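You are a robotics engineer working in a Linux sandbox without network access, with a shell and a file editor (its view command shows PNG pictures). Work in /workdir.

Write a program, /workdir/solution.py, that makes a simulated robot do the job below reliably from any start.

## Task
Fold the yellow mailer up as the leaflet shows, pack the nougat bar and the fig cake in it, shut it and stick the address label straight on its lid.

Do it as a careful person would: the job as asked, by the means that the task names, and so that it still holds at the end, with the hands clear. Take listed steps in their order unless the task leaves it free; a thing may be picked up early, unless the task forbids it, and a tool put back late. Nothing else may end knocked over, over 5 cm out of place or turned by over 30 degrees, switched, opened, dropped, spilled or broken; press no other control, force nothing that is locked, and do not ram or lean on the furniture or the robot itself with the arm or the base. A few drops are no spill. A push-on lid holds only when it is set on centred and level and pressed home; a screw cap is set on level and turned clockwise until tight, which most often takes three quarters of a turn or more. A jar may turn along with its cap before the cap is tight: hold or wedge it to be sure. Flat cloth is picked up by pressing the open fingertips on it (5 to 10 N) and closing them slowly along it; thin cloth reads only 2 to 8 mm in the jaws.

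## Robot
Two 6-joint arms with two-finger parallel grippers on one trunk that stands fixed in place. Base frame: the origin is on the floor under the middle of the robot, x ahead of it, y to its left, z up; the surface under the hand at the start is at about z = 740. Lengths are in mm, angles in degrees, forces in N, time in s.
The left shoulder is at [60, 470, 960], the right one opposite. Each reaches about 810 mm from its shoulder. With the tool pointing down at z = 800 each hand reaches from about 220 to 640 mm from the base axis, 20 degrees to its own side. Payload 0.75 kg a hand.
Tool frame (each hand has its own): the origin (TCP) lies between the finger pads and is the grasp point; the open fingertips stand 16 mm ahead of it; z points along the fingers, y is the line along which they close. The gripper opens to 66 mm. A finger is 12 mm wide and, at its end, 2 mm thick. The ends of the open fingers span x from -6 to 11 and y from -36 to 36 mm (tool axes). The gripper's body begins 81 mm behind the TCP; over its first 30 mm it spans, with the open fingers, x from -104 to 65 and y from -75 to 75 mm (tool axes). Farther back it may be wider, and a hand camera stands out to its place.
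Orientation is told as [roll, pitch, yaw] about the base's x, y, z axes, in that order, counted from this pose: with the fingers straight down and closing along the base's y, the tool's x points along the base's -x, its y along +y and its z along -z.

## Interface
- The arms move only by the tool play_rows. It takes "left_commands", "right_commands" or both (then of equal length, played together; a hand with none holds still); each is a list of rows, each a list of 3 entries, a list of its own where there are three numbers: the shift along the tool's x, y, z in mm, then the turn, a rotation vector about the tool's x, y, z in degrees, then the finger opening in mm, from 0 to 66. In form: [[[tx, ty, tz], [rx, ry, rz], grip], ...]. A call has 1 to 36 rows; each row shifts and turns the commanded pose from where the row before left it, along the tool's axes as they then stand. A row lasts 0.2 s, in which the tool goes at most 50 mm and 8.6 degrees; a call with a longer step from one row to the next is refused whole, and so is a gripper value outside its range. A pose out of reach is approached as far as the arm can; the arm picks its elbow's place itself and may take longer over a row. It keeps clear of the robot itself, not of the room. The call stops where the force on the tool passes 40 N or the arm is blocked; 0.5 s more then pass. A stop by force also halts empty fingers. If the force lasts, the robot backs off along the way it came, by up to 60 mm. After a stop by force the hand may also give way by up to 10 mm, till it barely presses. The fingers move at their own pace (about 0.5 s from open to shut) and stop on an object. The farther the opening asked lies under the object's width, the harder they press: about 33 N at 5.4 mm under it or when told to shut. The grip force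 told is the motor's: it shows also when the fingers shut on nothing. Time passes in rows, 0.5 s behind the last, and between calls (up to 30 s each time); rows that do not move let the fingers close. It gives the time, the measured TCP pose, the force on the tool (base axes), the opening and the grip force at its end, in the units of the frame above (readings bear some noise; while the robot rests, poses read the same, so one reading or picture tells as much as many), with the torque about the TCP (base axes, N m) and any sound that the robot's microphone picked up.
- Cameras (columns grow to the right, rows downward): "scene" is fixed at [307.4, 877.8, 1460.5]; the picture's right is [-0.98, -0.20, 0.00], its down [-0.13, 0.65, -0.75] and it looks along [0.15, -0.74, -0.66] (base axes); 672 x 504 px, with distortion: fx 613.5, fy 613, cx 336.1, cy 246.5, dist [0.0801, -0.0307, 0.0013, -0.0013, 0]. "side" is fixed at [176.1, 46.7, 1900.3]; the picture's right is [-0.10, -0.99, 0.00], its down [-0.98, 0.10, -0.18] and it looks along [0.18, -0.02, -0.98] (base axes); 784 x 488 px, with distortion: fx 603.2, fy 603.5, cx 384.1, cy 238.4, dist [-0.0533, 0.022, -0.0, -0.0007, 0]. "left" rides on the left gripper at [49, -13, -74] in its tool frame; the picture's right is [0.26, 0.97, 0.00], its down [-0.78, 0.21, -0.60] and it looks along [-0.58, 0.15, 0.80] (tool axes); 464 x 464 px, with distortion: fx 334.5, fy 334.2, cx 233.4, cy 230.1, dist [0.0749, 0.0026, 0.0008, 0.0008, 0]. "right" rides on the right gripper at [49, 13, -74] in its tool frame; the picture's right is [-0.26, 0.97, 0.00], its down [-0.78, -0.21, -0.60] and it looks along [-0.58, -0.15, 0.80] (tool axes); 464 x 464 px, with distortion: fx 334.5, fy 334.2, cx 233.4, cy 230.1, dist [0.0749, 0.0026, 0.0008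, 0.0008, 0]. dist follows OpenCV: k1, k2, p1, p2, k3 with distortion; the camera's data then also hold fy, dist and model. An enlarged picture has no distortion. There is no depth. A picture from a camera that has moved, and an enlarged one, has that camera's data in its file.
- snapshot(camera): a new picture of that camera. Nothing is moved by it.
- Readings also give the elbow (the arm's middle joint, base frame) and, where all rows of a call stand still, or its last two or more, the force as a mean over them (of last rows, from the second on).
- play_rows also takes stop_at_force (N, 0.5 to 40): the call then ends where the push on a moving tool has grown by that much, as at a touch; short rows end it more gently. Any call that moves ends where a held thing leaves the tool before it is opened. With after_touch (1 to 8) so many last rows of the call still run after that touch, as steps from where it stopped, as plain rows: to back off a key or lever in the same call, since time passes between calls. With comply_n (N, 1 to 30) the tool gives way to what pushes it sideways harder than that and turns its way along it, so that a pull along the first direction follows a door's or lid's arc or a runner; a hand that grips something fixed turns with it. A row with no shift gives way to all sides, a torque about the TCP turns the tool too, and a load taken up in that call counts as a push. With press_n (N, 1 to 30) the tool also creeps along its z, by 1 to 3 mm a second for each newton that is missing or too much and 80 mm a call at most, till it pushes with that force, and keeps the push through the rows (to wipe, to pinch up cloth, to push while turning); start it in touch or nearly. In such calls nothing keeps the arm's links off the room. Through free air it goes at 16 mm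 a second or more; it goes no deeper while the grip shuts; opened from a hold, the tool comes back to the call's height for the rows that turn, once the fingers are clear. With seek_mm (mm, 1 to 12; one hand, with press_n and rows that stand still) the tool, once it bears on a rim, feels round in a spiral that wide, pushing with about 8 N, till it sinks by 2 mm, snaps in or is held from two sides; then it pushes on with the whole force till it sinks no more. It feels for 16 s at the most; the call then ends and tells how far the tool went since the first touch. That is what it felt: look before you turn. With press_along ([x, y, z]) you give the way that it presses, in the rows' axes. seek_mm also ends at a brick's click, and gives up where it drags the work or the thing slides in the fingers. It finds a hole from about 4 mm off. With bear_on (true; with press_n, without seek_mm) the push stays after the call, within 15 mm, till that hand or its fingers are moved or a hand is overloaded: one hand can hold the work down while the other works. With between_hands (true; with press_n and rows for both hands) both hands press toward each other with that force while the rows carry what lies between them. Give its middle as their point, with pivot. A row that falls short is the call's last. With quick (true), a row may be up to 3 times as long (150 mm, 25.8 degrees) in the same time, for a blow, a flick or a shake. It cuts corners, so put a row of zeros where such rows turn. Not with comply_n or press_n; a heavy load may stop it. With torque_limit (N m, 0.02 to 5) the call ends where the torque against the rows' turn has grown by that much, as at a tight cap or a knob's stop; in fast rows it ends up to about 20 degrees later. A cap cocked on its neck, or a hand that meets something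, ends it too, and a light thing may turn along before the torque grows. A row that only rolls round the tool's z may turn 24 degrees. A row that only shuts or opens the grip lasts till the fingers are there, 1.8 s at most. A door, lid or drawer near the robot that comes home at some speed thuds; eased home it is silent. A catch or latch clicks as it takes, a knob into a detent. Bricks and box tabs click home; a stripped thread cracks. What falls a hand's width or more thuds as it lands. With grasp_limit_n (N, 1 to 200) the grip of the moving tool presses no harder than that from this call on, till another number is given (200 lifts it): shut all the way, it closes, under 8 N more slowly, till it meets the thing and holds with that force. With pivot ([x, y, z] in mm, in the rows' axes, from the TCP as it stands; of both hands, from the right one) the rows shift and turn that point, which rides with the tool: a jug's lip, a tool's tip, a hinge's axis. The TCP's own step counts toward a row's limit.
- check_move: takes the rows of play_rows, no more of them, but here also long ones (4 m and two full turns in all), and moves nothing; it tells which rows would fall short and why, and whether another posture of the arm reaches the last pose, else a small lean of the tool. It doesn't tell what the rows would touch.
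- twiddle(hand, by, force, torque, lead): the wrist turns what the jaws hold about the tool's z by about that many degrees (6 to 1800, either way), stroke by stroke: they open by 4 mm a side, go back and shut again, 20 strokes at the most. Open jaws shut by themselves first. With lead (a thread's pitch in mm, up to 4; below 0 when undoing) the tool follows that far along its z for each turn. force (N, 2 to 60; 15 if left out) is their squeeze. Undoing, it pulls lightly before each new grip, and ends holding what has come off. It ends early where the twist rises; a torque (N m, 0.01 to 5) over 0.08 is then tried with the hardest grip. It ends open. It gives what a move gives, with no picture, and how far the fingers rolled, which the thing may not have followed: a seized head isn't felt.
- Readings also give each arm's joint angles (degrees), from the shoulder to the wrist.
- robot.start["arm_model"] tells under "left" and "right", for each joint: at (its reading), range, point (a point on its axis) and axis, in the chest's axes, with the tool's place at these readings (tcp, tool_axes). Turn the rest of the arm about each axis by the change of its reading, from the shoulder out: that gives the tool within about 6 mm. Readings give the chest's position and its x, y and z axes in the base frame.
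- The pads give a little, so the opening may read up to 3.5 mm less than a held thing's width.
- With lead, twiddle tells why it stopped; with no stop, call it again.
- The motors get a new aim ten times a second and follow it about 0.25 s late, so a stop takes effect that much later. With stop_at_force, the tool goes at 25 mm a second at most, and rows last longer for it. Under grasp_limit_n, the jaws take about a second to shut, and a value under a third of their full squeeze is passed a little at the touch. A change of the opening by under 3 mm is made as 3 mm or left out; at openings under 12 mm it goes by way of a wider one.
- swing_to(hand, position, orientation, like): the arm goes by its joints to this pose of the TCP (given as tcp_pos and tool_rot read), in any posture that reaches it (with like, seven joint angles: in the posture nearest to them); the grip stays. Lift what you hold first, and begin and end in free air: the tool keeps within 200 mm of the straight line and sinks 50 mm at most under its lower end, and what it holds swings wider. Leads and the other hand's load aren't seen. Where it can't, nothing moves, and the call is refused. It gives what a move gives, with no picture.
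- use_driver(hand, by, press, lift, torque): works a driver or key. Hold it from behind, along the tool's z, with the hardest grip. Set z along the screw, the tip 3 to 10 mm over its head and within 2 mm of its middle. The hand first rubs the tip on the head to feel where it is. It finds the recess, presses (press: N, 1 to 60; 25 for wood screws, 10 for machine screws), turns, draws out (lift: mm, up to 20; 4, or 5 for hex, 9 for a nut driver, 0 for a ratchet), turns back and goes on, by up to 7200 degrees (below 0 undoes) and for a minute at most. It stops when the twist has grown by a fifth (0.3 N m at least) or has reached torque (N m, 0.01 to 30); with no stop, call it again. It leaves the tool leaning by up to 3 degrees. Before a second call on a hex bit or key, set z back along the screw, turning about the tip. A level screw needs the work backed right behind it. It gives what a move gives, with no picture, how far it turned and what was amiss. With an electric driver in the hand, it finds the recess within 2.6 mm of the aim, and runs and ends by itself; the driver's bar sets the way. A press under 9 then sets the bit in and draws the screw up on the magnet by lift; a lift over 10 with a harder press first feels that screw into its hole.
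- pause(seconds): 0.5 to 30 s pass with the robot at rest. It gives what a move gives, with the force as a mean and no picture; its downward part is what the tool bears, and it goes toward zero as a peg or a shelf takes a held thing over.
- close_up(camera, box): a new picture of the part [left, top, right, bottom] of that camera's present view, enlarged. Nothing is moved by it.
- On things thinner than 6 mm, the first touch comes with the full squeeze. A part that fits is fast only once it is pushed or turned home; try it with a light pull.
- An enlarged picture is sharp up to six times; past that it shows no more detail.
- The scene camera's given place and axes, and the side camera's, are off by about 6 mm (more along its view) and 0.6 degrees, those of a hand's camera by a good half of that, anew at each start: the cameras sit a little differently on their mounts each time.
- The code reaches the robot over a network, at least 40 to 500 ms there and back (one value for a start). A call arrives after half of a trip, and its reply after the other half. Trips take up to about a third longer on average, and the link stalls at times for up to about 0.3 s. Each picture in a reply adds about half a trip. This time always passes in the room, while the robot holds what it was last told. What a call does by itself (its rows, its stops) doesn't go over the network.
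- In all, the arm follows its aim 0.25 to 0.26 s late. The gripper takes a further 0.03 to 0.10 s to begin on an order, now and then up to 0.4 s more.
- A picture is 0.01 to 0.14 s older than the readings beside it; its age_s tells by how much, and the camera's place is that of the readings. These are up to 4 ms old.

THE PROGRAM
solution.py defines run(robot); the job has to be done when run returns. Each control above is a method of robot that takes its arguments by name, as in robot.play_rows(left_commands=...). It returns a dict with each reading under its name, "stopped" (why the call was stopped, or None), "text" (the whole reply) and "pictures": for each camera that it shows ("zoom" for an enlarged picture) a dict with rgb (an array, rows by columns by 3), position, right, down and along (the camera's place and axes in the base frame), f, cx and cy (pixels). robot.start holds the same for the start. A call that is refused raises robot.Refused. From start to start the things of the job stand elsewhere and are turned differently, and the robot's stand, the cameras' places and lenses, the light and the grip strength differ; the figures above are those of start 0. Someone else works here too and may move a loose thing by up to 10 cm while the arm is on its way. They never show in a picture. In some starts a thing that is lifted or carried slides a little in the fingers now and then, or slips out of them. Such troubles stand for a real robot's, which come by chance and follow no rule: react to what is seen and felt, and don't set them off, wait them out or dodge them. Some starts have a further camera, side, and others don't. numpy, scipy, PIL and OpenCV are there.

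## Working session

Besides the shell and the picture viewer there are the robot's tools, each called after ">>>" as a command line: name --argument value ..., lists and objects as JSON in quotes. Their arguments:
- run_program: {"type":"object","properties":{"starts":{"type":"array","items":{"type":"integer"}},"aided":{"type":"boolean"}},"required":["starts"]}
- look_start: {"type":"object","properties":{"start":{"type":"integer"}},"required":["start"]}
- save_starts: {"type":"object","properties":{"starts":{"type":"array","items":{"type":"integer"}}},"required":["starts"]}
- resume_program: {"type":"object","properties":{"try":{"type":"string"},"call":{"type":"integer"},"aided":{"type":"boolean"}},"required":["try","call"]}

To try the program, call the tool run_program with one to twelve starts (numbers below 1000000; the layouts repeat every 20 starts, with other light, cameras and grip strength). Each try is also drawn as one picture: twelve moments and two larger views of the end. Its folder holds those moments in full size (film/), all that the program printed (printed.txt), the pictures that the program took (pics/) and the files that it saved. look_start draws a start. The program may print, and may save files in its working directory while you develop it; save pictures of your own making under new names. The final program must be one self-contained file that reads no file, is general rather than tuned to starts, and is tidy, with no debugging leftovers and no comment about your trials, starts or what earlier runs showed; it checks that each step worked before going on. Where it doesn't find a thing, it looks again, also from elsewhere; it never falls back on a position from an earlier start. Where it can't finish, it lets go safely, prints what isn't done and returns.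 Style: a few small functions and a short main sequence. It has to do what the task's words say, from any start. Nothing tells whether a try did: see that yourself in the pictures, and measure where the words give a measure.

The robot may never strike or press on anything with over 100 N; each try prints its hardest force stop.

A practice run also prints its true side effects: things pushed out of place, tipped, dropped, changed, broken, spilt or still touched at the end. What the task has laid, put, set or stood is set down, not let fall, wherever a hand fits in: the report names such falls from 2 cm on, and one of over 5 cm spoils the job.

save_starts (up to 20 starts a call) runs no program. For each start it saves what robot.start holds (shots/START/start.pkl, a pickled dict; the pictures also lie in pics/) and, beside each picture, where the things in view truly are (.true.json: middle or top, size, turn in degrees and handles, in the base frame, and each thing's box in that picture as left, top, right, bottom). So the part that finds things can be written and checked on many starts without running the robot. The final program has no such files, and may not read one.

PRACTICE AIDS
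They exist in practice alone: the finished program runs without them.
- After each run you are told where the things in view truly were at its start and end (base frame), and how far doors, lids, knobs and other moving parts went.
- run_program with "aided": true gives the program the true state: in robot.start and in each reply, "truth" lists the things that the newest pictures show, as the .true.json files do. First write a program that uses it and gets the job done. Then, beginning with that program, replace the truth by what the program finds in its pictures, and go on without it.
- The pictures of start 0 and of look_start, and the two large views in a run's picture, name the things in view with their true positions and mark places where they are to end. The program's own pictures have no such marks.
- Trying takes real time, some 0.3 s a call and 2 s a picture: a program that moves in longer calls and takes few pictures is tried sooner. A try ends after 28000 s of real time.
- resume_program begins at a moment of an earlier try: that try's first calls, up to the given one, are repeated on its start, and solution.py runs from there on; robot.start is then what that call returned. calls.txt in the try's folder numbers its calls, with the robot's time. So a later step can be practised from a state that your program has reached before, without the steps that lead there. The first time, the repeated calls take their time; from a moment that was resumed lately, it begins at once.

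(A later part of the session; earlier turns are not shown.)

```bash
cd /workdir && cat src/f_*.py src/g_*.py src/h_*.py
```

```text
CELL=10
MAP_X,MAP_Y,MAP_Z=np.arange(220,800,CELL),np.arange(-480,680,CELL),TABLE+np.arange(2,280,20)
VOXELS=corners(MAP_X,MAP_Y,MAP_Z).reshape(len(MAP_X),len(MAP_Y),len(MAP_Z),3)
BLANK_MIDDLE=np.array([0,50,0])
WORK_SPACE=corners(np.arange(250,620,40),np.arange(-200,260,40),[TABLE,TABLE+100])
CALIBRATION_VIEWS=((0,-58,-60,380),(10,-58,10,340),(35,-58,35,300),(35,-108,-20,300),(-15,-58,-100,300),(40,-3,-160,300),(15,-58,170,340),(30,-58,120,260))
class Bench(Arms):
    """The arms with what they know of the table: the mailer, and the space that was seen to be empty."""
    def __init__(self,robot):
        super().__init__(robot); self.mailer=None; self.empty=np.zeros(VOXELS.shape[:3],bool)
        self.lens={name:Camera(picture) for name,picture in robot.start['pictures'].items()}
        for arm in self.arms.values(): arm.rest=self.rest_pose(arm)
    def rest_pose(self,arm):
        """A pose beside the work from which the hand's camera sees it and the arm hides the least from the fixed ones."""
        def hidden(M):
            cameras=[Camera(self.robot.start['pictures'][name]) for name in self.rig.fixed]
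            for camera in cameras:
                for piece in arm.body(arm.solve(M),66): camera.hide(piece)
            return -sum(camera.sample(WORK_SPACE)[1].mean() for camera in cameras)-abs(M[1,3])/4000
        places=[np.array([x,y*SIDE[arm.hand],1000]) for x in (250,330,450) for y in (310,420)]
        return min([pose(place,lean(10,np.degrees(np.arctan2(*(MIDDLE-place)[1::-1])),-90)) for place in places],key=hidden)
    def picture(self,name,points=None):
        """A new picture of a hand's camera, or a fixed camera's close-up of some points."""
        if name in HANDS:
            camera=Camera(self.robot.snapshot(camera=name)['pictures'][name]); camera.play=2.
            camera.pose=self.rig.camera(name,self.arms[name].joints())
        else:
            pixels=self.lens[name].project(points,self.rig.fixed[name]); size=self.lens[name].size
            box=np.r_[np.clip(pixels.min(0)-20,0,size-60),np.clip(pixels.max(0)+20,60,size)]
            camera=Camera(self.robot.close_up(camera=name,box=box.tolist())['pictures']['zoom']); camera.pose=self.rig.fixed[name]
        for hand,arm in self.arms.items():
            for piece in arm.body(arm.joints(),arm.width())[:6 if hand==name else None]: camera.hide(piece,3 if hand==name else 6)
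        camera.hide(corners(np.linspace(*PLATE[:,0],9),np.linspace(*PLATE[:,1],29),PLATE[:,2])); camera.name=name
        return camera
    def pictures(self,points):
        """New pictures of some points by all cameras that have them in view."""
        def sees(hand):
            return self.lens[hand].sample(points,self.rig.camera(hand,self.arms[hand].joints()))[1].mean()>.25
        return [self.picture(name,points) for name in [*self.rig.fixed,*filter(sees,HANDS)]]
    def carve(self,camera):
        """Notes as empty the space through which a picture shows the table or the flat blank."""
        colour,shown=camera.sample(VOXELS); eye=camera.pose[:3,3]
        foot=eye+(VOXELS-eye)*((eye[2]-TABLE)/np.maximum(eye[2]-VOXELS[...,2:],1))
        on_blank=np.linalg.norm(foot-apply(self.mailer.pose,BLANK_MIDDLE),axis=-1)<260
        self.empty|=shown&(like_table(colour)+like_card(colour)*on_blank>.6)
    def heights(self):
        """How many levels of the map may be filled over each place."""
        return ndimage.grey_opening(np.cumprod(~self.empty,axis=2).sum(2),2)
    def obstacles(self,arm):
        """Points on all that an arm has to keep clear of."""
        other=self.arms[HANDS[arm.hand=='left']]; pieces=other.body(other.q,other.grip)
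        points=[piece+(piece[::-1]-piece)*share for piece in pieces for share in (0,.15,.3,.45)]
        if self.mailer is not None:
            levels=self.heights(); rows,columns=np.nonzero(levels); points+=[self.mailer.points(),(VOXELS[rows,columns,levels[rows,columns]-1]+10*EZ)[::2]]
        return np.concatenate(points)
    def fit(self,cameras,doubt):
        """Fits the mailer to some pictures, and searches round its believed place if they don't bear it out there."""
        mailer=self.mailer; doubt=np.r_[doubt,list(mailer.doubt.values())]; fit=Fit(cameras,mailer,doubt)
        if fit.score()<.7:
            fit=max(fit,Fit(cameras,Mailer(search_mailer(cameras,mailer,128,40),mailer.angles),doubt),key=Fit.score)
        return fit
    def look(self,tag='',aloft=False,by=None):
        """Updates the belief about the mailer. With by, it is placed as that arm's own camera has it."""
        doubt=(10,10,10,3,3,4) if aloft else (8,8,1 if by else .5,.4,.4,3); cameras=self.pictures(self.mailer.points())
        for camera in cameras:
            if by: camera.play=.2 if camera.name==by.hand else 3.
        fit=self.fit(cameras,doubt)
        for arm in self.arms.values():
            if fit.score()<.5 and arm.idle():
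                for M in arm.view_poses(self.mailer.points().mean(0),380,0)[:1]:
                    arm.travel(Aim(M),wait=1); fit=self.fit(self.pictures(self.mailer.points()),doubt); arm.park()
        checked(self,fit,tag)
        if fit.score()<.4: raise Trouble('the mailer is not where it should be')
        seen=fit.mailer(); self.mailer.pose=seen.pose; self.mailer.angles=seen.angles
        if not aloft: self.mailer.pose=pose(seen.pose[:3,3] if by else [*seen.pose[:2,3],TABLE],Rz(yaw_of(seen.pose)))
        for name,spread in zip(NAMES[1:],fit.spread[6:]): self.mailer.doubt[name]=max(spread,min(self.mailer.doubt[name],4))
        for arm in self.arms.values():
            if arm.hold: arm.hold.renew()
    def find_blank(self):
        """Finds the flat blank, and by it where the fixed cameras truly are."""
        cameras=[self.picture(name,VOXELS[:45,15:90,0].reshape(-1,3)-[100,0,0]) for name in self.rig.fixed]
        places=corners(np.arange(100,700,8),np.arange(-350,450,8),[TABLE])
        card=places[sum(like_card(colour)*shown for colour,shown in (camera.sample(places) for camera in cameras))>.5]
        if len(card)<300: raise Trouble('there is no flat mailer in view')
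        guess=Mailer(pose(np.median(card,axis=0),np.eye(3))); self.mailer=Mailer(search_mailer(cameras,guess,128,180))
        doubt=np.r_[15,15,12,.7,.7,3,list(self.mailer.doubt.values())]
        for name in self.rig.fixed:
            camera=self.picture(name,self.mailer.points()); fit=Fit([camera],self.mailer,doubt)
            note('fixed',name,round(fit.score(),2),fit.change[:6],fit.spread[:6])
            if fit.score()>.4: self.rig.fixed[name]=camera.pose=self.mailer.pose@inv(fit.mailer().pose)@camera.pose
        for name in self.rig.fixed: self.carve(self.picture(name,VOXELS[::5,::5,0].reshape(-1,3)))
    def calibrate(self,arm):
        """Shows the flat blank to a hand's camera from many postures, to learn how the arm's readings err."""
        used=0
        for tilt,azimuth,roll,distance in CALIBRATION_VIEWS:
            M=arm.view_pose(apply(self.mailer.pose,BLANK_MIDDLE),arm.mirrored(lean(tilt,azimuth,roll)),distance)
            if M is None: continue
            arm.travel(Aim(M,66),wait=1); camera=self.picture(arm.hand); camera.play=.01
            doubt=np.r_[np.repeat([15,4] if used<3 else [8,2],3),list(self.mailer.doubt.values())]
            guess=Mailer(search_mailer([camera],self.mailer,64,16)); fit=Fit([camera],guess,doubt)
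            if used>2 and apart(fit.mailer().pose,self.mailer.pose)[0]>10 or fit.score()<.6:
                self.look('moved?'); fit=Fit([camera],Mailer(search_mailer([camera],self.mailer,64,16)),doubt)
            note('view',arm.hand,round(fit.score(),2),len(fit.matched),change_between(fit.mailer().pose,self.mailer.pose,self.mailer.pose[:3,3]),arm.q.round())
            if fit.score()>.6:
                self.rig.add_view(arm.hand,arm.joints(),fit,self.mailer.pose); used+=1
                if used in (1,3,5): self.mailer.pose=self.rig.solve()@self.mailer.pose
                camera.pose=self.mailer.pose@inv(fit.mailer().pose)@camera.pose; self.carve(camera)
        if used<4: raise Trouble(f'the {arm.hand} camera does not make out the mailer')
        self.mailer.pose=self.rig.solve()@self.mailer.pose; arm.park()
STAGE=np.array([475,30,-90])
PLACES=np.arange(275,520,10),np.arange(-120,200,10),np.arange(-180,180,10)
def blank_pose(place):
    """Pose of the flat blank whose middle lies at x, y and a turn."""
    return on_table(*place)@shift(*-BLANK_MIDDLE)
def blank_place(mailer): return np.r_[apply(mailer.pose,BLANK_MIDDLE)[:2],yaw_of(mailer.pose)]
def crowding(bench):
    """For each of the places, how hard the flat blank would crowd the other things there."""
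    free=bench.heights()==0; free[:3]=True
    room=CELL*(ndimage.distance_transform_edt(free)-ndimage.distance_transform_edt(~free))
    rim=MARK_PLACE[MARK_BEYOND<0][::3]-BLANK_MIDDLE; middles=corners(*PLACES[:2],[0])-[MAP_X[0],MAP_Y[0],0]; costs=[]
    for yaw in PLACES[2]:
        cells=(middles[:,None]+rim@Rz(yaw).T)[...,:2].transpose(2,0,1)/CELL
        costs.append((np.maximum(25-ndimage.map_coordinates(room,cells,order=1,mode='nearest'),0)**2).sum(1)/25)
    return np.array(costs).T.reshape([len(axis) for axis in PLACES])
def plan_drag(bench):
    """Places that lead the blank through free room to where its front wall can be raised."""
    cost=crowding(bench); grid=corners(*PLACES).reshape(*cost.shape,3); steps=corners(*[(-1,0,1)]*3).astype(int)
    goal=np.unravel_index((cost+(((grid-STAGE)/[3.5,8,3])**2).sum(-1)).argmin(),cost.shape); lengths=np.linalg.norm(steps,axis=1)
    left=np.full(cost.shape,1e6)
    for _ in range(80):
        left[goal]=0; left=ndimage.grey_erosion(left,structure=-lengths.reshape(3,3,3),mode='wrap')+cost/20+.01; left[[0,-1]]=left[:,[0,-1]]=1e6
    left[goal]=0; here=blank_place(bench.mailer); offset=grid-here; offset[...,2]=wrap(offset[...,2])
    cell=np.unravel_index((np.linalg.norm(offset,axis=-1)+left/1e3).argmin(),cost.shape); path=[here]
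    while cell!=goal and len(path)<100:
        near=(cell+steps)%cost.shape; cell=tuple(near[(left[tuple(near.T)]+lengths+1e3*(lengths==0)).argmin()])
        path.append(np.r_[grid[cell][:2],path[-1][2]+wrap(grid[cell][2]-path[-1][2])])
def drag(bench,path):
    """Leads the flat blank along some places with a fingertip of each hand."""
    path=ndimage.uniform_filter1d(np.r_[path[:1],path,path[-1:]],3,axis=0,mode='nearest'); turn=path[-1,2]-path[0,2]
    def aims(place,height,force=0):
        across=Rz(place[2]-path[0,2]-turn/2)@EY*80; toward_robot=np.interp(place[0],[280,380],[20,0])
        return {arm:Aim(tip([*place[:2],TABLE+height]+across*SIDE[hand],Ry(toward_robot)@arm.mirrored(lean(20,-90,180))),0,-force*EZ) for hand,arm in bench.arms.items()}
    for arm,aim in aims(path[0],45).items(): arm.travel(aim)
    before=bench.mailer.pose; bench.look('over',)
    if apart(before,bench.mailer.pose)[0]<12:
        bench.go(aims(path[0],12)); bench.go(aims(path[0],3),step=5); bench.go(aims(path[0],3,7))
        bench.follow(lambda place:aims(place,3,7),path,step=4,wait=1); tr(bench,'dragged')
        bench.go(aims(path[-1],3)); bench.go(aims(path[-1],45)); bench.mailer.pose=blank_pose(path[-1]); bench.look('dragged')
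def place_blank(bench):
    for _ in range(12):
        path=plan_drag(bench); way=np.abs(path-path[0]); note('plan',path[0],path[-1],len(path))
        if (way[-1]<[11,16,7]).all(): return
        drag(bench,path[np.cumprod((way<[130,130,42]).all(1))>0])
    raise Trouble('the flat mailer does not follow the fingers')
class End:
    """The mailer as one hand has it before it: that hand's end is +x, so that one set of moves serves both."""
    def __init__(self,bench,hand):
        self.bench=bench; self.hand=hand; self.near=bench.arms[hand]; self.far=bench.arms[HANDS[hand=='left']]
        self.flip=np.diag([-SIDE[hand],1,1,1.]); self.flip_tool=np.diag([1,-SIDE[hand],1,1.])
    def name(self,panel): return panel if panel in PANELS else f'{self.hand} {panel}'
    def __getitem__(self,panel): return self.bench.mailer.angles[self.name(panel)]
    def __setitem__(self,panel,angle): self.bench.mailer.bend(self.name(panel),angle)
    def panel(self,panel): return self.flip@panel_poses(self.bench.mailer.angles)[self.name(panel)]@self.flip
    def local(self,M): return inv(self.bench.mailer.pose@self.flip)@M@self.flip_tool
    def aim(self,M,grip=None,force=NO_FORCE):
        """The aim in the base frame for a tool pose and a force in this end's frame."""
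        frame=self.bench.mailer.pose@self.flip; return Aim(frame@M@self.flip_tool,grip,frame[:3,:3]@force)
class Hold:
    """A hand's pinch on one panel of the mailer."""
    def __init__(self,end,panel,grasp=None):
        self.end=end; self.panel=panel; self.grasp=grasp; end.near.hold=self
        if grasp is None: self.renew()
    def renew(self): self.grasp=inv(self.end.panel(self.panel))@self.end.local(self.end.near.aim())
    def pose(self): return self.end.aim(self.end.panel(self.panel)@self.grasp).pose
def pinch(x,y,heading,camera_side):
    """Tool pose that takes the flat blank by its faces at x, y."""
    return tip([x,y,CARD/2],axes(Rz(heading)@EX,x=camera_side*Rz(heading)@EY))
def shut_on(end,panel,least=1.,most=4.5,grasp=None):
    """Shuts the fingers on a panel, and makes sure by their opening that they have it."""
    arm=end.near; arm.set_grip(0); tr(end.bench,'pinched '+panel)
    if not least<arm.width()<most: raise Trouble(f'the {arm.hand} hand missed the {panel} panel')
    Hold(end,panel,grasp)
def let_go(arm,width=26,distance=70):
    arm.hold=None; arm.unload(); arm.set_grip(width); arm.back_off(distance)
def carry(bench,where=None,press=3,step=12,turn=4,wait=0,**angles):
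    """Moves the mailer to a pose and its creases to some angles; the hands that pinch it go along."""
    mailer=bench.mailer; start=mailer.pose; where=start if where is None else where
    holders=[arm for arm in bench.arms.values() if arm.hold]; bends={name:(mailer.angles[name],angle) for name,angle in angles.items()}
    distance,angle=apart(start,where); count=int(max(distance/step,(angle+max([abs(b-a) for a,b in bends.values()],default=0))/turn))+1
    def aims(share):
        mailer.pose=blend(start,where,share)
        for name,(a,b) in bends.items(): mailer.bend(name,a+(b-a)*share)
        return {arm:Aim(arm.hold.pose(),0,-press*EZ) for arm in holders}
    bench.follow(aims,np.arange(1,count+1)/count,wait=wait)
    for arm in holders:
        if arm.width()<.8: arm.hold=None; raise Trouble(f'the mailer slipped out of the {arm.hand} hand')
```

```bash
cd /workdir && cat src/i_*.py src/j_*.py src/k_*.py src/z_*.py dev2/harness.py
```

```text
def polar(radius,angle,beside=0): return Ry(-angle)@[radius,0,-beside]
def raise_front(end):
    """One hand lifts the front wall by its edge while the other holds the base down, and pinches it."""
    bench=end.bench; lifter,holder=end.near,end.far; place_blank(bench)
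    crease=pose([30,-59,CARD/2],Rz(-90))
    def hold(height,force=NO_FORCE,y=8): return end.aim(tip([30,y,height],lean(31,0,90)),0,force)
    def corner(point,tilt,skew,yaw,width,force):
        R=Rz(yaw)@Ry(tilt)@axes(-EZ,y=EX)@Ry(skew); return end.aim(crease@pose(point-R@[-3,width/2,14.5],R),width,crease[:3,:3]@force)
    def stand(radius,height,force=NO_FORCE): return corner(np.array([radius,0,height-CARD/2]),5,2,-8,30,force)
    def arc(key):
        angle,radius,inward,upward,*posture=key; end['front']=angle
        return {lifter:corner(polar(radius,angle,CARD/2),*posture,polar(-inward,angle,-upward)),holder:hold(3,-(2+.6*inward)*EY-20*EZ,2)}
    def move(*keys): bench.follow(arc,keys,step=8,turn=4); tr(bench,'front %d'%keys[-1][0])
    holder.travel(hold(35)); lifter.travel(stand(64.5,35),wait=1); bench.look('edge',by=lifter)
    bench.go({holder:hold(10),lifter:stand(64.5,8)}); holder.settle(2); lifter.settle(2)
    bench.go({holder:[hold(3),hold(3,-20*EZ)],lifter:[stand(64.5,0),stand(64.5,0,-8*EZ)]},step=4); tr(bench,'down')
    holder.go(hold(3,-6*EY-20*EZ),hold(3,-6*EY-20*EZ,-1.5),step=3); bench.mailer.pose=bench.mailer.pose@shift(0,-5,0)
    bench.go({lifter:stand(59.5,0,-18*EX-2*EZ),holder:hold(3,-13*EY-20*EZ,2)}); tr(bench,'load')
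    move((3,59.5,18,1,5,2,-8,30),(6,59.5,18,2,5,2,-8,30),(6,59.5,18,1,5,-22,-8,30),(6,59.5,18,1,15,-22,12,30))
    move(*[(*key,6,22,-22,12,30) for key in ((22,59.5,8),(30,59,8),(40,58,6),(50,56,5))],(60,52,4,6,22,-15,6,30),(72,45,0,6,18,-10,0,30))
    bench.look('pushed')
    if end['front']<50: raise Trouble('the front wall slipped off the finger')
    move(*[(72,radius,0,4,18,-10,0,width) for radius,width in ((45,20),(34,12),(34,6),(34,2.8))])
    shut_on(end,'front'); holder.go(hold(12)); holder.back_off(130); holder.park(); bench.look('front held')
def crease_front(end):
    """Bends the front wall far enough over to make it stay up."""
    bench=end.bench; carry(bench,front=90,press=7); carry(bench,on_table(345,30,-90),front=100)
    carry(bench,front=144,press=8,wait=1); tr(bench,'over'); carry(bench,front=95); bench.look('creased')
def sloped(x,y,height,slope,roll):
    """Pose of the blank lifted at its front, with its far end on the table."""
    return on_table(x,y,-90)@about([-62,0,0],Ry(-roll))@shift(0,0,height)@about([0,59,0],Rx(-slope))
def raise_back(end):
    """The other hand holds the blank up by its front wall, so that this one can take the back wall and bend it."""
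    bench=end.bench; arm=end.near
    for slope,x,y in ((8,345,30),(16,340,25),(25,330,10),(37,305,-11)):
        carry(bench,sloped(x,y,225.5*cos_sin(slope)[1],slope,slope*.4),0,20,6,front=np.interp(slope,[0,37],[90,58]))
    tr(bench,'tipped'); bench.mailer.pose=end.far.at()@inv(end.far.aim())@bench.mailer.pose; held=end.far.hold.grasp
    grasp=pinch(80,89,214,1); end['back']=15; around=shift(0,0,-6)@end.panel('back')@grasp
    arm.travel(end.aim(shift(0,0,30)@around@shift(0,0,-80),60))
    arm.go(end.aim(around@shift(0,0,-70)),end.aim(around),step=15); arm.settle(); tr(bench,'around')
    arm.go(end.aim(end.panel('back')@grasp,0)); shut_on(end,'back',grasp=grasp)
    carry(bench,sloped(335,20,85,15,5),0,front=75,back=45); tr(bench,'half')
    carry(bench,on_table(390,30,-90),front=92,back=80); tr(bench,'down')
    let_go(end.far,24,60); end.far.park(); carry(bench,back=108,press=8,wait=1); tr(bench,'over'); carry(bench,back=91)
    carry(bench,on_table(455,30,-90)); carry(bench,press=12,wait=1); bench.look('walls')
def fold_ear(end,wall,farthest):
    """Pushes the ear of the front or back wall in, and beyond, so that it stays there."""
    bench=end.bench; arm=end.near; ear=wall+' ear'; sign=1 if wall=='back' else -1; slant=cos_sin(end[wall])[0]
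    def aims(angle):
        end[ear]=np.clip(angle,0,178); by=lambda *values:np.interp(angle,[0,60,90,160],values); height=by(21,22,23,23)
        R=Rz(sign*by(5,-2,-6,-18 if wall=='back' else -9))@Ry(by(52,55,58,62))@axes(-EZ,x=EX)
        point=[95,59-CARD/2+height*slant,height]+Rz(-angle)@[by(42,41,40,37),by(10,5,5,4),0]
        return {arm:end.aim(tip(point*[1,sign,1],R),0)}
    before=end[ear]; start=aims(min(before,60)-18)[arm].pose; end[ear]=before
    arm.travel(Aim(shift(0,0,75)@start@shift(0,0,-35),0)); arm.go(Aim(shift(0,0,20)@start@shift(0,0,-15)),Aim(start),step=15)
    bench.follow(aims,np.ravel(between([[min(before,60)-18],[farthest]],8)),wait=1); tr(bench,'ear in')
    bench.follow(aims,np.ravel(between([[farthest],[72]],6))); end[ear]=80; arm.back_off(30); arm.rise(60); bench.look(ear)
def under_side(end):
    """Gets a fingertip under the side's flaps while the other hand tips the mailer; gives the posture it has there."""
    bench=end.bench; arm=end.near; flat=bench.mailer.pose; R=Ry(42)@axes(-EZ,x=-EY)
    by_back_wall=end.far.hold.panel=='back'
    if by_back_wall:
        way=[end.aim(tip(point,R),0) for point in ([260,40,80],[238,40,23],[212,40,23],[210,38,36])]
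        arm.travel(way[0]); carry(bench,flat@about([0,-59,0],Rx(24)),2,wait=1,back=76)
    else:
        way=[end.aim(tip(point,R),0) for point in ([245,0,140],[228,0,72],[182,0,72])]
        arm.travel(way[0]); carry(bench,shift(0,0,42)@flat@end.flip@about([-100,0,0],Ry(-12))@end.flip,2,wait=1)
    tr(bench,'tipped'); arm.go(*way[1:],step=12); tr(bench,'at edge')
    carry(bench,flat,12,**{'back':80}if by_back_wall else {}); end['outer'],end['top'],end['inner']=(14,3,4) if by_back_wall else (38,6,6); bench.look('lowered')
    return [(14,7,48,36,42,0,0,0),(25,12,40,28,42,0,0,0)] if by_back_wall else [(38,12,28,0,42,0,0,0)]
def roll_side(end):
    """Raises the outer wall and rolls the inner one over the ears, with one finger holding the front wall upright."""
    bench=end.bench; arm=end.near; keys=under_side(end)
    def aims(key):
        outer,roll,radius,y,outward,forward,yaw,width=key
        end['outer']=outer; end['top']=np.interp(roll,[0,28,95,180],[0,14,78,90]); end['inner']=roll-end['top']
        R=Ry(outward)@Rx(forward)@Rz(-yaw)@axes(-EZ,x=-EY)
        return {arm:end.aim(tip(apply(end.panel('inner'),[164+radius,y,-1.5]),R,-width/2),width)}
    def move(tag,*more):
        keys.extend(more); bench.follow(aims,between(keys,[5,6,4,6,6,6,7,6]),wait=1); del keys[:-1]; tr(bench,tag)
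    move('half',(60,14,17,-6,48,0,0,0)); bench.look('half')
    if end.far.hold.panel=='back': carry(bench,press=12,back=89); bench.look('wall')
    move('up',(78,24,19,-34,30,8,-30,0),(90,44,20,-34,6,12,-92,0)); bench.look('up')
    move('over',(90,48,20,-34,4,12,-92,66),(90,52,20,-34,4,36,-92,66)); end['front']=90
    move('upright',(90,66,20,-34,4,42,-92,33)); move('flat',(90,118,20,-34,4,32,-92,28)); move('locked',(90,150,20,-34,0,22,-92,26))
    move('swung',(90,150,20,-34,0,15,-92,56),(90,150,20,-32,4,12,-140,56),(90,150,20,-30,10,10,-180,45)); bench.look('swung')
    move('deep',(90,138,32,-30,8,8,-180,52),(90,140,45,-30,6,6,-180,52)); move('rolled',(90,160,46,-28,3,4,-180,27)); move('home',(90,170,46,-26,0,2,-180,17))
    bench.heard=''
    for tilt,x in ((3,91),(6,92),(9,93),(12,94),(0,95)):
        arm.go(end.aim(tip([x,-26,17],Ry(tilt)@Rx(2)@axes(-EZ,x=EY)),0),turn=2,wait=1); tr(bench,'rock %d'%tilt)
    end['top']=end['inner']=90; arm.set_grip(30); arm.back_off(70); bench.look('rolled')
def press_top(end):
    """Presses the rolled wall down, so that its tabs go home."""
    def at(height,force=0): return end.aim(tip([92,-15,height],axes(-EZ,x=EY)),0,-force*EZ)
    arm=end.near; arm.go(at(75),at(68)); arm.settle(); arm.go(at(62),at(62,18),step=4,wait=1); tr(end.bench,'pressed'); arm.go(at(62),at(100))
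    for panel in ('outer','top','inner','front ear','back ear','front','back'): end.bench.mailer.bend(end.name(panel),90,.5 if ' ' in end.name(panel) else 1.5)
def take_side(end):
    """This hand takes hold of its finished side wall, and the other one lets go."""
    def at(height): return end.aim(tip([94.8,-20,height],Rx(6)@axes(-EZ,x=EY)),30)
    arm=end.near; arm.travel(at(100)); arm.go(at(18),step=15); arm.settle(); shut_on(end,'outer',6,12)
    if end.far.hold: let_go(end.far,30); end.far.rise(60); end.far.park()
    end.bench.look('holds side')
def slide_to(bench,x,y):
    for arm in bench.arms.values():
        if not arm.hold: arm.park()
    carry(bench,on_table(x,y,-90)); carry(bench,press=12,wait=1); bench.look('slid')
def fold_wing(end):
    """Pushes a wing of the lid round with one finger and squeezes it flat with the other behind the lid."""
    bench=end.bench; arm=end.near; R=Ry(68)@axes(-EZ,x=EX); end['lid']=0
    def aims(angle):
        end['wing']=max(angle,0); point=apply(end.panel('lid'),[87,180,CARD/2])+Rz(-angle)@[38,np.interp(angle,[0,40,90,135],[8,4,3,1.5]),0]
        width=np.clip(64-point[1],8,66) if angle>30 else 20
        return {arm:end.aim(finger(point,R,width,-EY),width)}
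    start=aims(-20)[arm]; arm.travel(Aim(shift(0,0,40)@start.pose@shift(0,0,-50),start.grip)); arm.go(start,step=15)
    bench.follow(aims,np.arange(-12,173,8),wait=1); arm.set_grip(0); tr(bench,'wing flat')
    bench.follow(aims,np.arange(164,70,-8)); end['wing']=95; arm.back_off(50); bench.look('wing')
def pin_down(end):
    """This hand lets go of its wall and holds the mailer down by the wall's top."""
    def at(x,height,force=0): return end.aim(tip([x,0,height],Ry(45)@axes(-EZ,x=-EY)),0,-force*EZ)
    arm=end.near
    if arm.hold: let_go(arm,24); arm.go(end.aim(shift(90,-30,30)@end.local(arm.aim())))
    arm.travel(at(170,100)); end.bench.look('pin'); arm.go(at(100,80),at(95,68)); arm.settle(); arm.go(at(95,62),at(95,62,18),step=4); tr(end.bench,'pinned')
def crease_tuck(end):
    bench=end.bench; arm=end.near; grasp=pinch(71,255,172,-1); around=end.aim(end.panel('tuck')@grasp,30)
    arm.travel(Aim(around.pose@shift(0,0,-60),30)); arm.go(around,step=15); arm.settle(); shut_on(end,'tuck',grasp=grasp)
    carry(bench,press=0,turn=6,wait=1,tuck=104,lid=0); tr(bench,'creased'); carry(bench,press=0,turn=6,tuck=62)
    let_go(arm,16,90); end['tuck']=52; bench.look('tuck')
def shut_lid(end):
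    """Brings the lid down with a finger on each side of the tuck's crease, so that the tuck goes in behind the front wall."""
    bench=end.bench; arm=end.near
    def straddle(key):
        end['lid'],end['tuck'],radius,tilt,standoff,force,slack=key; lid=end.panel('lid')
        point=apply(end.panel('tuck'),[0,232.5+radius,-1-standoff]); width=(apply(lid,-EZ)-point)@lid[:3,2]/(Rx(tilt)@EY@lid[:3,2])
        width=np.clip(width+slack,1.8*slack,66)
        return end.aim(finger(point,Rx(tilt)@Ry(15)@axes(-EZ,x=EX),width,-EY),width,-force*lid[:3,1])
    def press(angle,force=8):
        end['lid']=angle
        return {arm:end.aim(finger(apply(end.panel('lid'),[0,196,-1]),Rx(20)@Ry(15)@axes(-EZ,x=EX),66,EY),66,-force*EZ)}
    keys=[(end['lid'],end['tuck'],33,5,15,0,25),(end['lid'],end['tuck'],33,5,0,0,20),(18,78,33,5,0,4,10),(42,103,33,5,0,5,0),(55,110,33,14,0,5,0),(64,110,32,20,0,5,0),(72,106,30,24,0,5,0)]
    start=straddle(keys[0]); arm.travel(end.aim(shift(150,0,30)@end.local(start.pose),start.grip)); arm.go(Aim(shift(0,0,25)@start.pose),start)
    for key in between(keys,[5,9,9,9,30,9,8]): arm.go(straddle(key)); arm.trim(); tr(bench,'lid %d %d'%tuple(key[:2]))
    arm.bias=np.zeros(6); bench.go(press(72,4),wait=1); bench.look('opened')
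    bench.follow(press,np.arange(75,91,3)); bench.go(press(90,15),wait=1); tr(bench,'shut'); arm.rise(70); end['tuck']=90
    end.far.unload(); end.far.rise(15); end.far.back_off(50); arm.park(); end.far.park(); bench.look('shut')
def survey(bench):
    for arm in bench.arms.values(): arm.park()
    bench.find_blank()
def fold_ears(end,farthest):
    for wall in ('front','back'): fold_ear(end,wall,farthest)
def steps(bench):
    left,right=End(bench,'left'),End(bench,'right')
    return [('survey',survey,bench),('calibrate left',bench.calibrate,left.near),('calibrate right',bench.calibrate,right.near),('place',place_blank,bench),
        ('front',raise_front,left),('crease',crease_front,left),('back',raise_back,right),
        ('left ears',fold_ears,left,146),('left side',roll_side,left),('left top',press_top,left),('left hold',take_side,left),('slide',slide_to,bench,385,100),
        ('right ears',fold_ears,right,165),('right side',roll_side,right),('right top',press_top,right),('centre',slide_to,bench,395,40),
        ('right wing',fold_wing,right),('right hold',take_side,right),('firm',slide_to,bench,395,40),('left wing',fold_wing,left),('pin',pin_down,right),
        ('tuck',crease_tuck,left),('shut',shut_lid,left)]
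import pickle,time,traceback,os
np.set_printoptions(precision=1,suppress=True,linewidth=200)
NOTES=open('notes.txt','w'); LOOKS=[]; TRUTH={}; CALLS=[0]
def note(*a,only=True):
    if only: print(*a,file=NOTES,flush=True)
LONG={'wall top':'top','inner wall':'inner','outer wall':'outer','lid wing':'wing','front wall':'front','back wall':'back','tuck flap':'tuck'}
def short(n): return {'back ear':'be','front ear':'fe','outer':'ou','top':'to','inner':'in','wing':'wi'}[n.split(' ',1)[1]]+n[0].upper() if ' ' in n else n
class Tape:
    def __init__(s,robot,start): s.robot=robot; s.Refused=robot.Refused; s.start=start
    def __getattr__(s,name):
        def call(**k):
            r=getattr(s.robot,name)(**k); CALLS[0]+=1
            if name=='play_rows': TRUTH.clear()
            for x in r.get('truth') or []:
                n=x['name']
                if 'now' in x:
                    n=n[14:]
                    for a,b in LONG.items(): n=n.replace(a,b)
                    if name!='play_rows' or 1: TRUTH[n]=x['now']
                else: TRUTH[n]=x
            return r
        return call
def true_angles(): return ' '.join('%s=%.0f'%(short(n),TRUTH[n]) for n in NAMES[1:] if n in TRUTH and abs(TRUTH[n])>1.5 and not n.endswith(MUTE[0]))
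MUTE=[()]
def tr(b,tag='',*more):
    o=[]
    for h,a in b.arms.items():
        if not a.idle(): o.append('%s e%s w%.1f g%.0f'%(h[0].upper(),(a.at()[:3,3]-a.aim()[:3,3]).round().astype(int),a.width(),a.squeeze()))
    note(' .',tag,'#%d'%CALLS[0],true_angles(),*o,b.reading.get('heard',''),*more)
def checked(b,fit,tag):
    m=fit.mailer(); t=TRUTH.get('yellow mailer'); p=m.pose
    e='' if not t else 'e%s'%np.r_[p[:2,3]-t['centre'][:2],wrap(yaw_of(p)-t['yaw'])].round().astype(int)
    angs=' '.join('%s=%.0f%s'%(short(n),m.angles[n],('(%.0f)'%TRUTH[n] if n in TRUTH and abs(TRUTH[n]-m.angles[n])>3 else '')+'?'*int(sp>3)) for n,sp in zip(NAMES[1:],fit.spread[6:]) if (abs(m.angles[n])>4 or abs(TRUTH.get(n,0))>4) and not n.endswith(MUTE[0]))
    note('look',tag,'#%d'%CALLS[0],''.join(c.name[:2] for c in fit.cameras),'%.2f'%fit.score(),np.r_[p[:3,3]-[0,0,TABLE],yaw_of(p)].round().astype(int),e,angs)
    LOOKS.append(dict(tag=tag,call=CALLS[0],truth=dict(TRUTH),belief=(fit.belief.pose,dict(fit.belief.angles)),doubt=fit.doubt[:22],seen=(m.pose,m.angles),
        cams=[{**c.__dict__,'rgb':cv2.imencode('.jpg',c.rgb.astype(np.uint8),[cv2.IMWRITE_JPEG_QUALITY,95])[1],'hidden':cv2.imencode('.png',c.hidden)[1]} for c in fit.cameras]))
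KINDS=('Bench','Arm','Rig','Mailer','Camera','Hold','End')
class Saver(pickle.Pickler):
    def persistent_id(s,o):
        if isinstance(o,Tape): return 'robot'
        if isinstance(o,type) and o.__name__ in KINDS: return o.__name__
def load(path,tape):
    u=type('Loader',(pickle.Unpickler,),{'persistent_load':lambda s,i:tape if i=='robot' else globals()[i]})(open(path,'rb')); return u.load()
def save(b,name):
    with open('at_%s.pkl'%name.replace(' ','_'),'wb') as f: Saver(f).dump((b,CALLS[0],b.robot.start))
def mark(b,name): save(b,name); note('==',name,'#%d'%CALLS[0],'t',b.reading['time'],'wall %.0f'%(time.time()-T0))
T0=time.time()
def run(robot):
    tape=Tape(robot,robot.start); first=None
    if RESUME: b,CALLS[0],tape.start=load('/workdir/runs/%s/at_%s.pkl'%(RESUME[0],RESUME[1].replace(' ','_')),tape); first=RESUME[1]
    else:
        if NOSIDE: tape.start={**robot.start,'pictures':{k:v for k,v in robot.start['pictures'].items() if k!='side'}}
        b=Bench(tape)
    try:
        todo=steps(b); names=[s[0] for s in todo]
        for name,step,*arguments in todo[names.index(first) if first else 0:]:
            mark(b,name)
            if name==UNTIL: break
            step(*arguments)
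        else: mark(b,'end')
    except Trouble as e: note('TROUBLE',e,'#%d'%CALLS[0]); print('TROUBLE',name,e)
    except Exception: note(traceback.format_exc()); print(traceback.format_exc()[-600:])
    finally: pickle.dump(LOOKS,open('looks.pkl','wb'))
```

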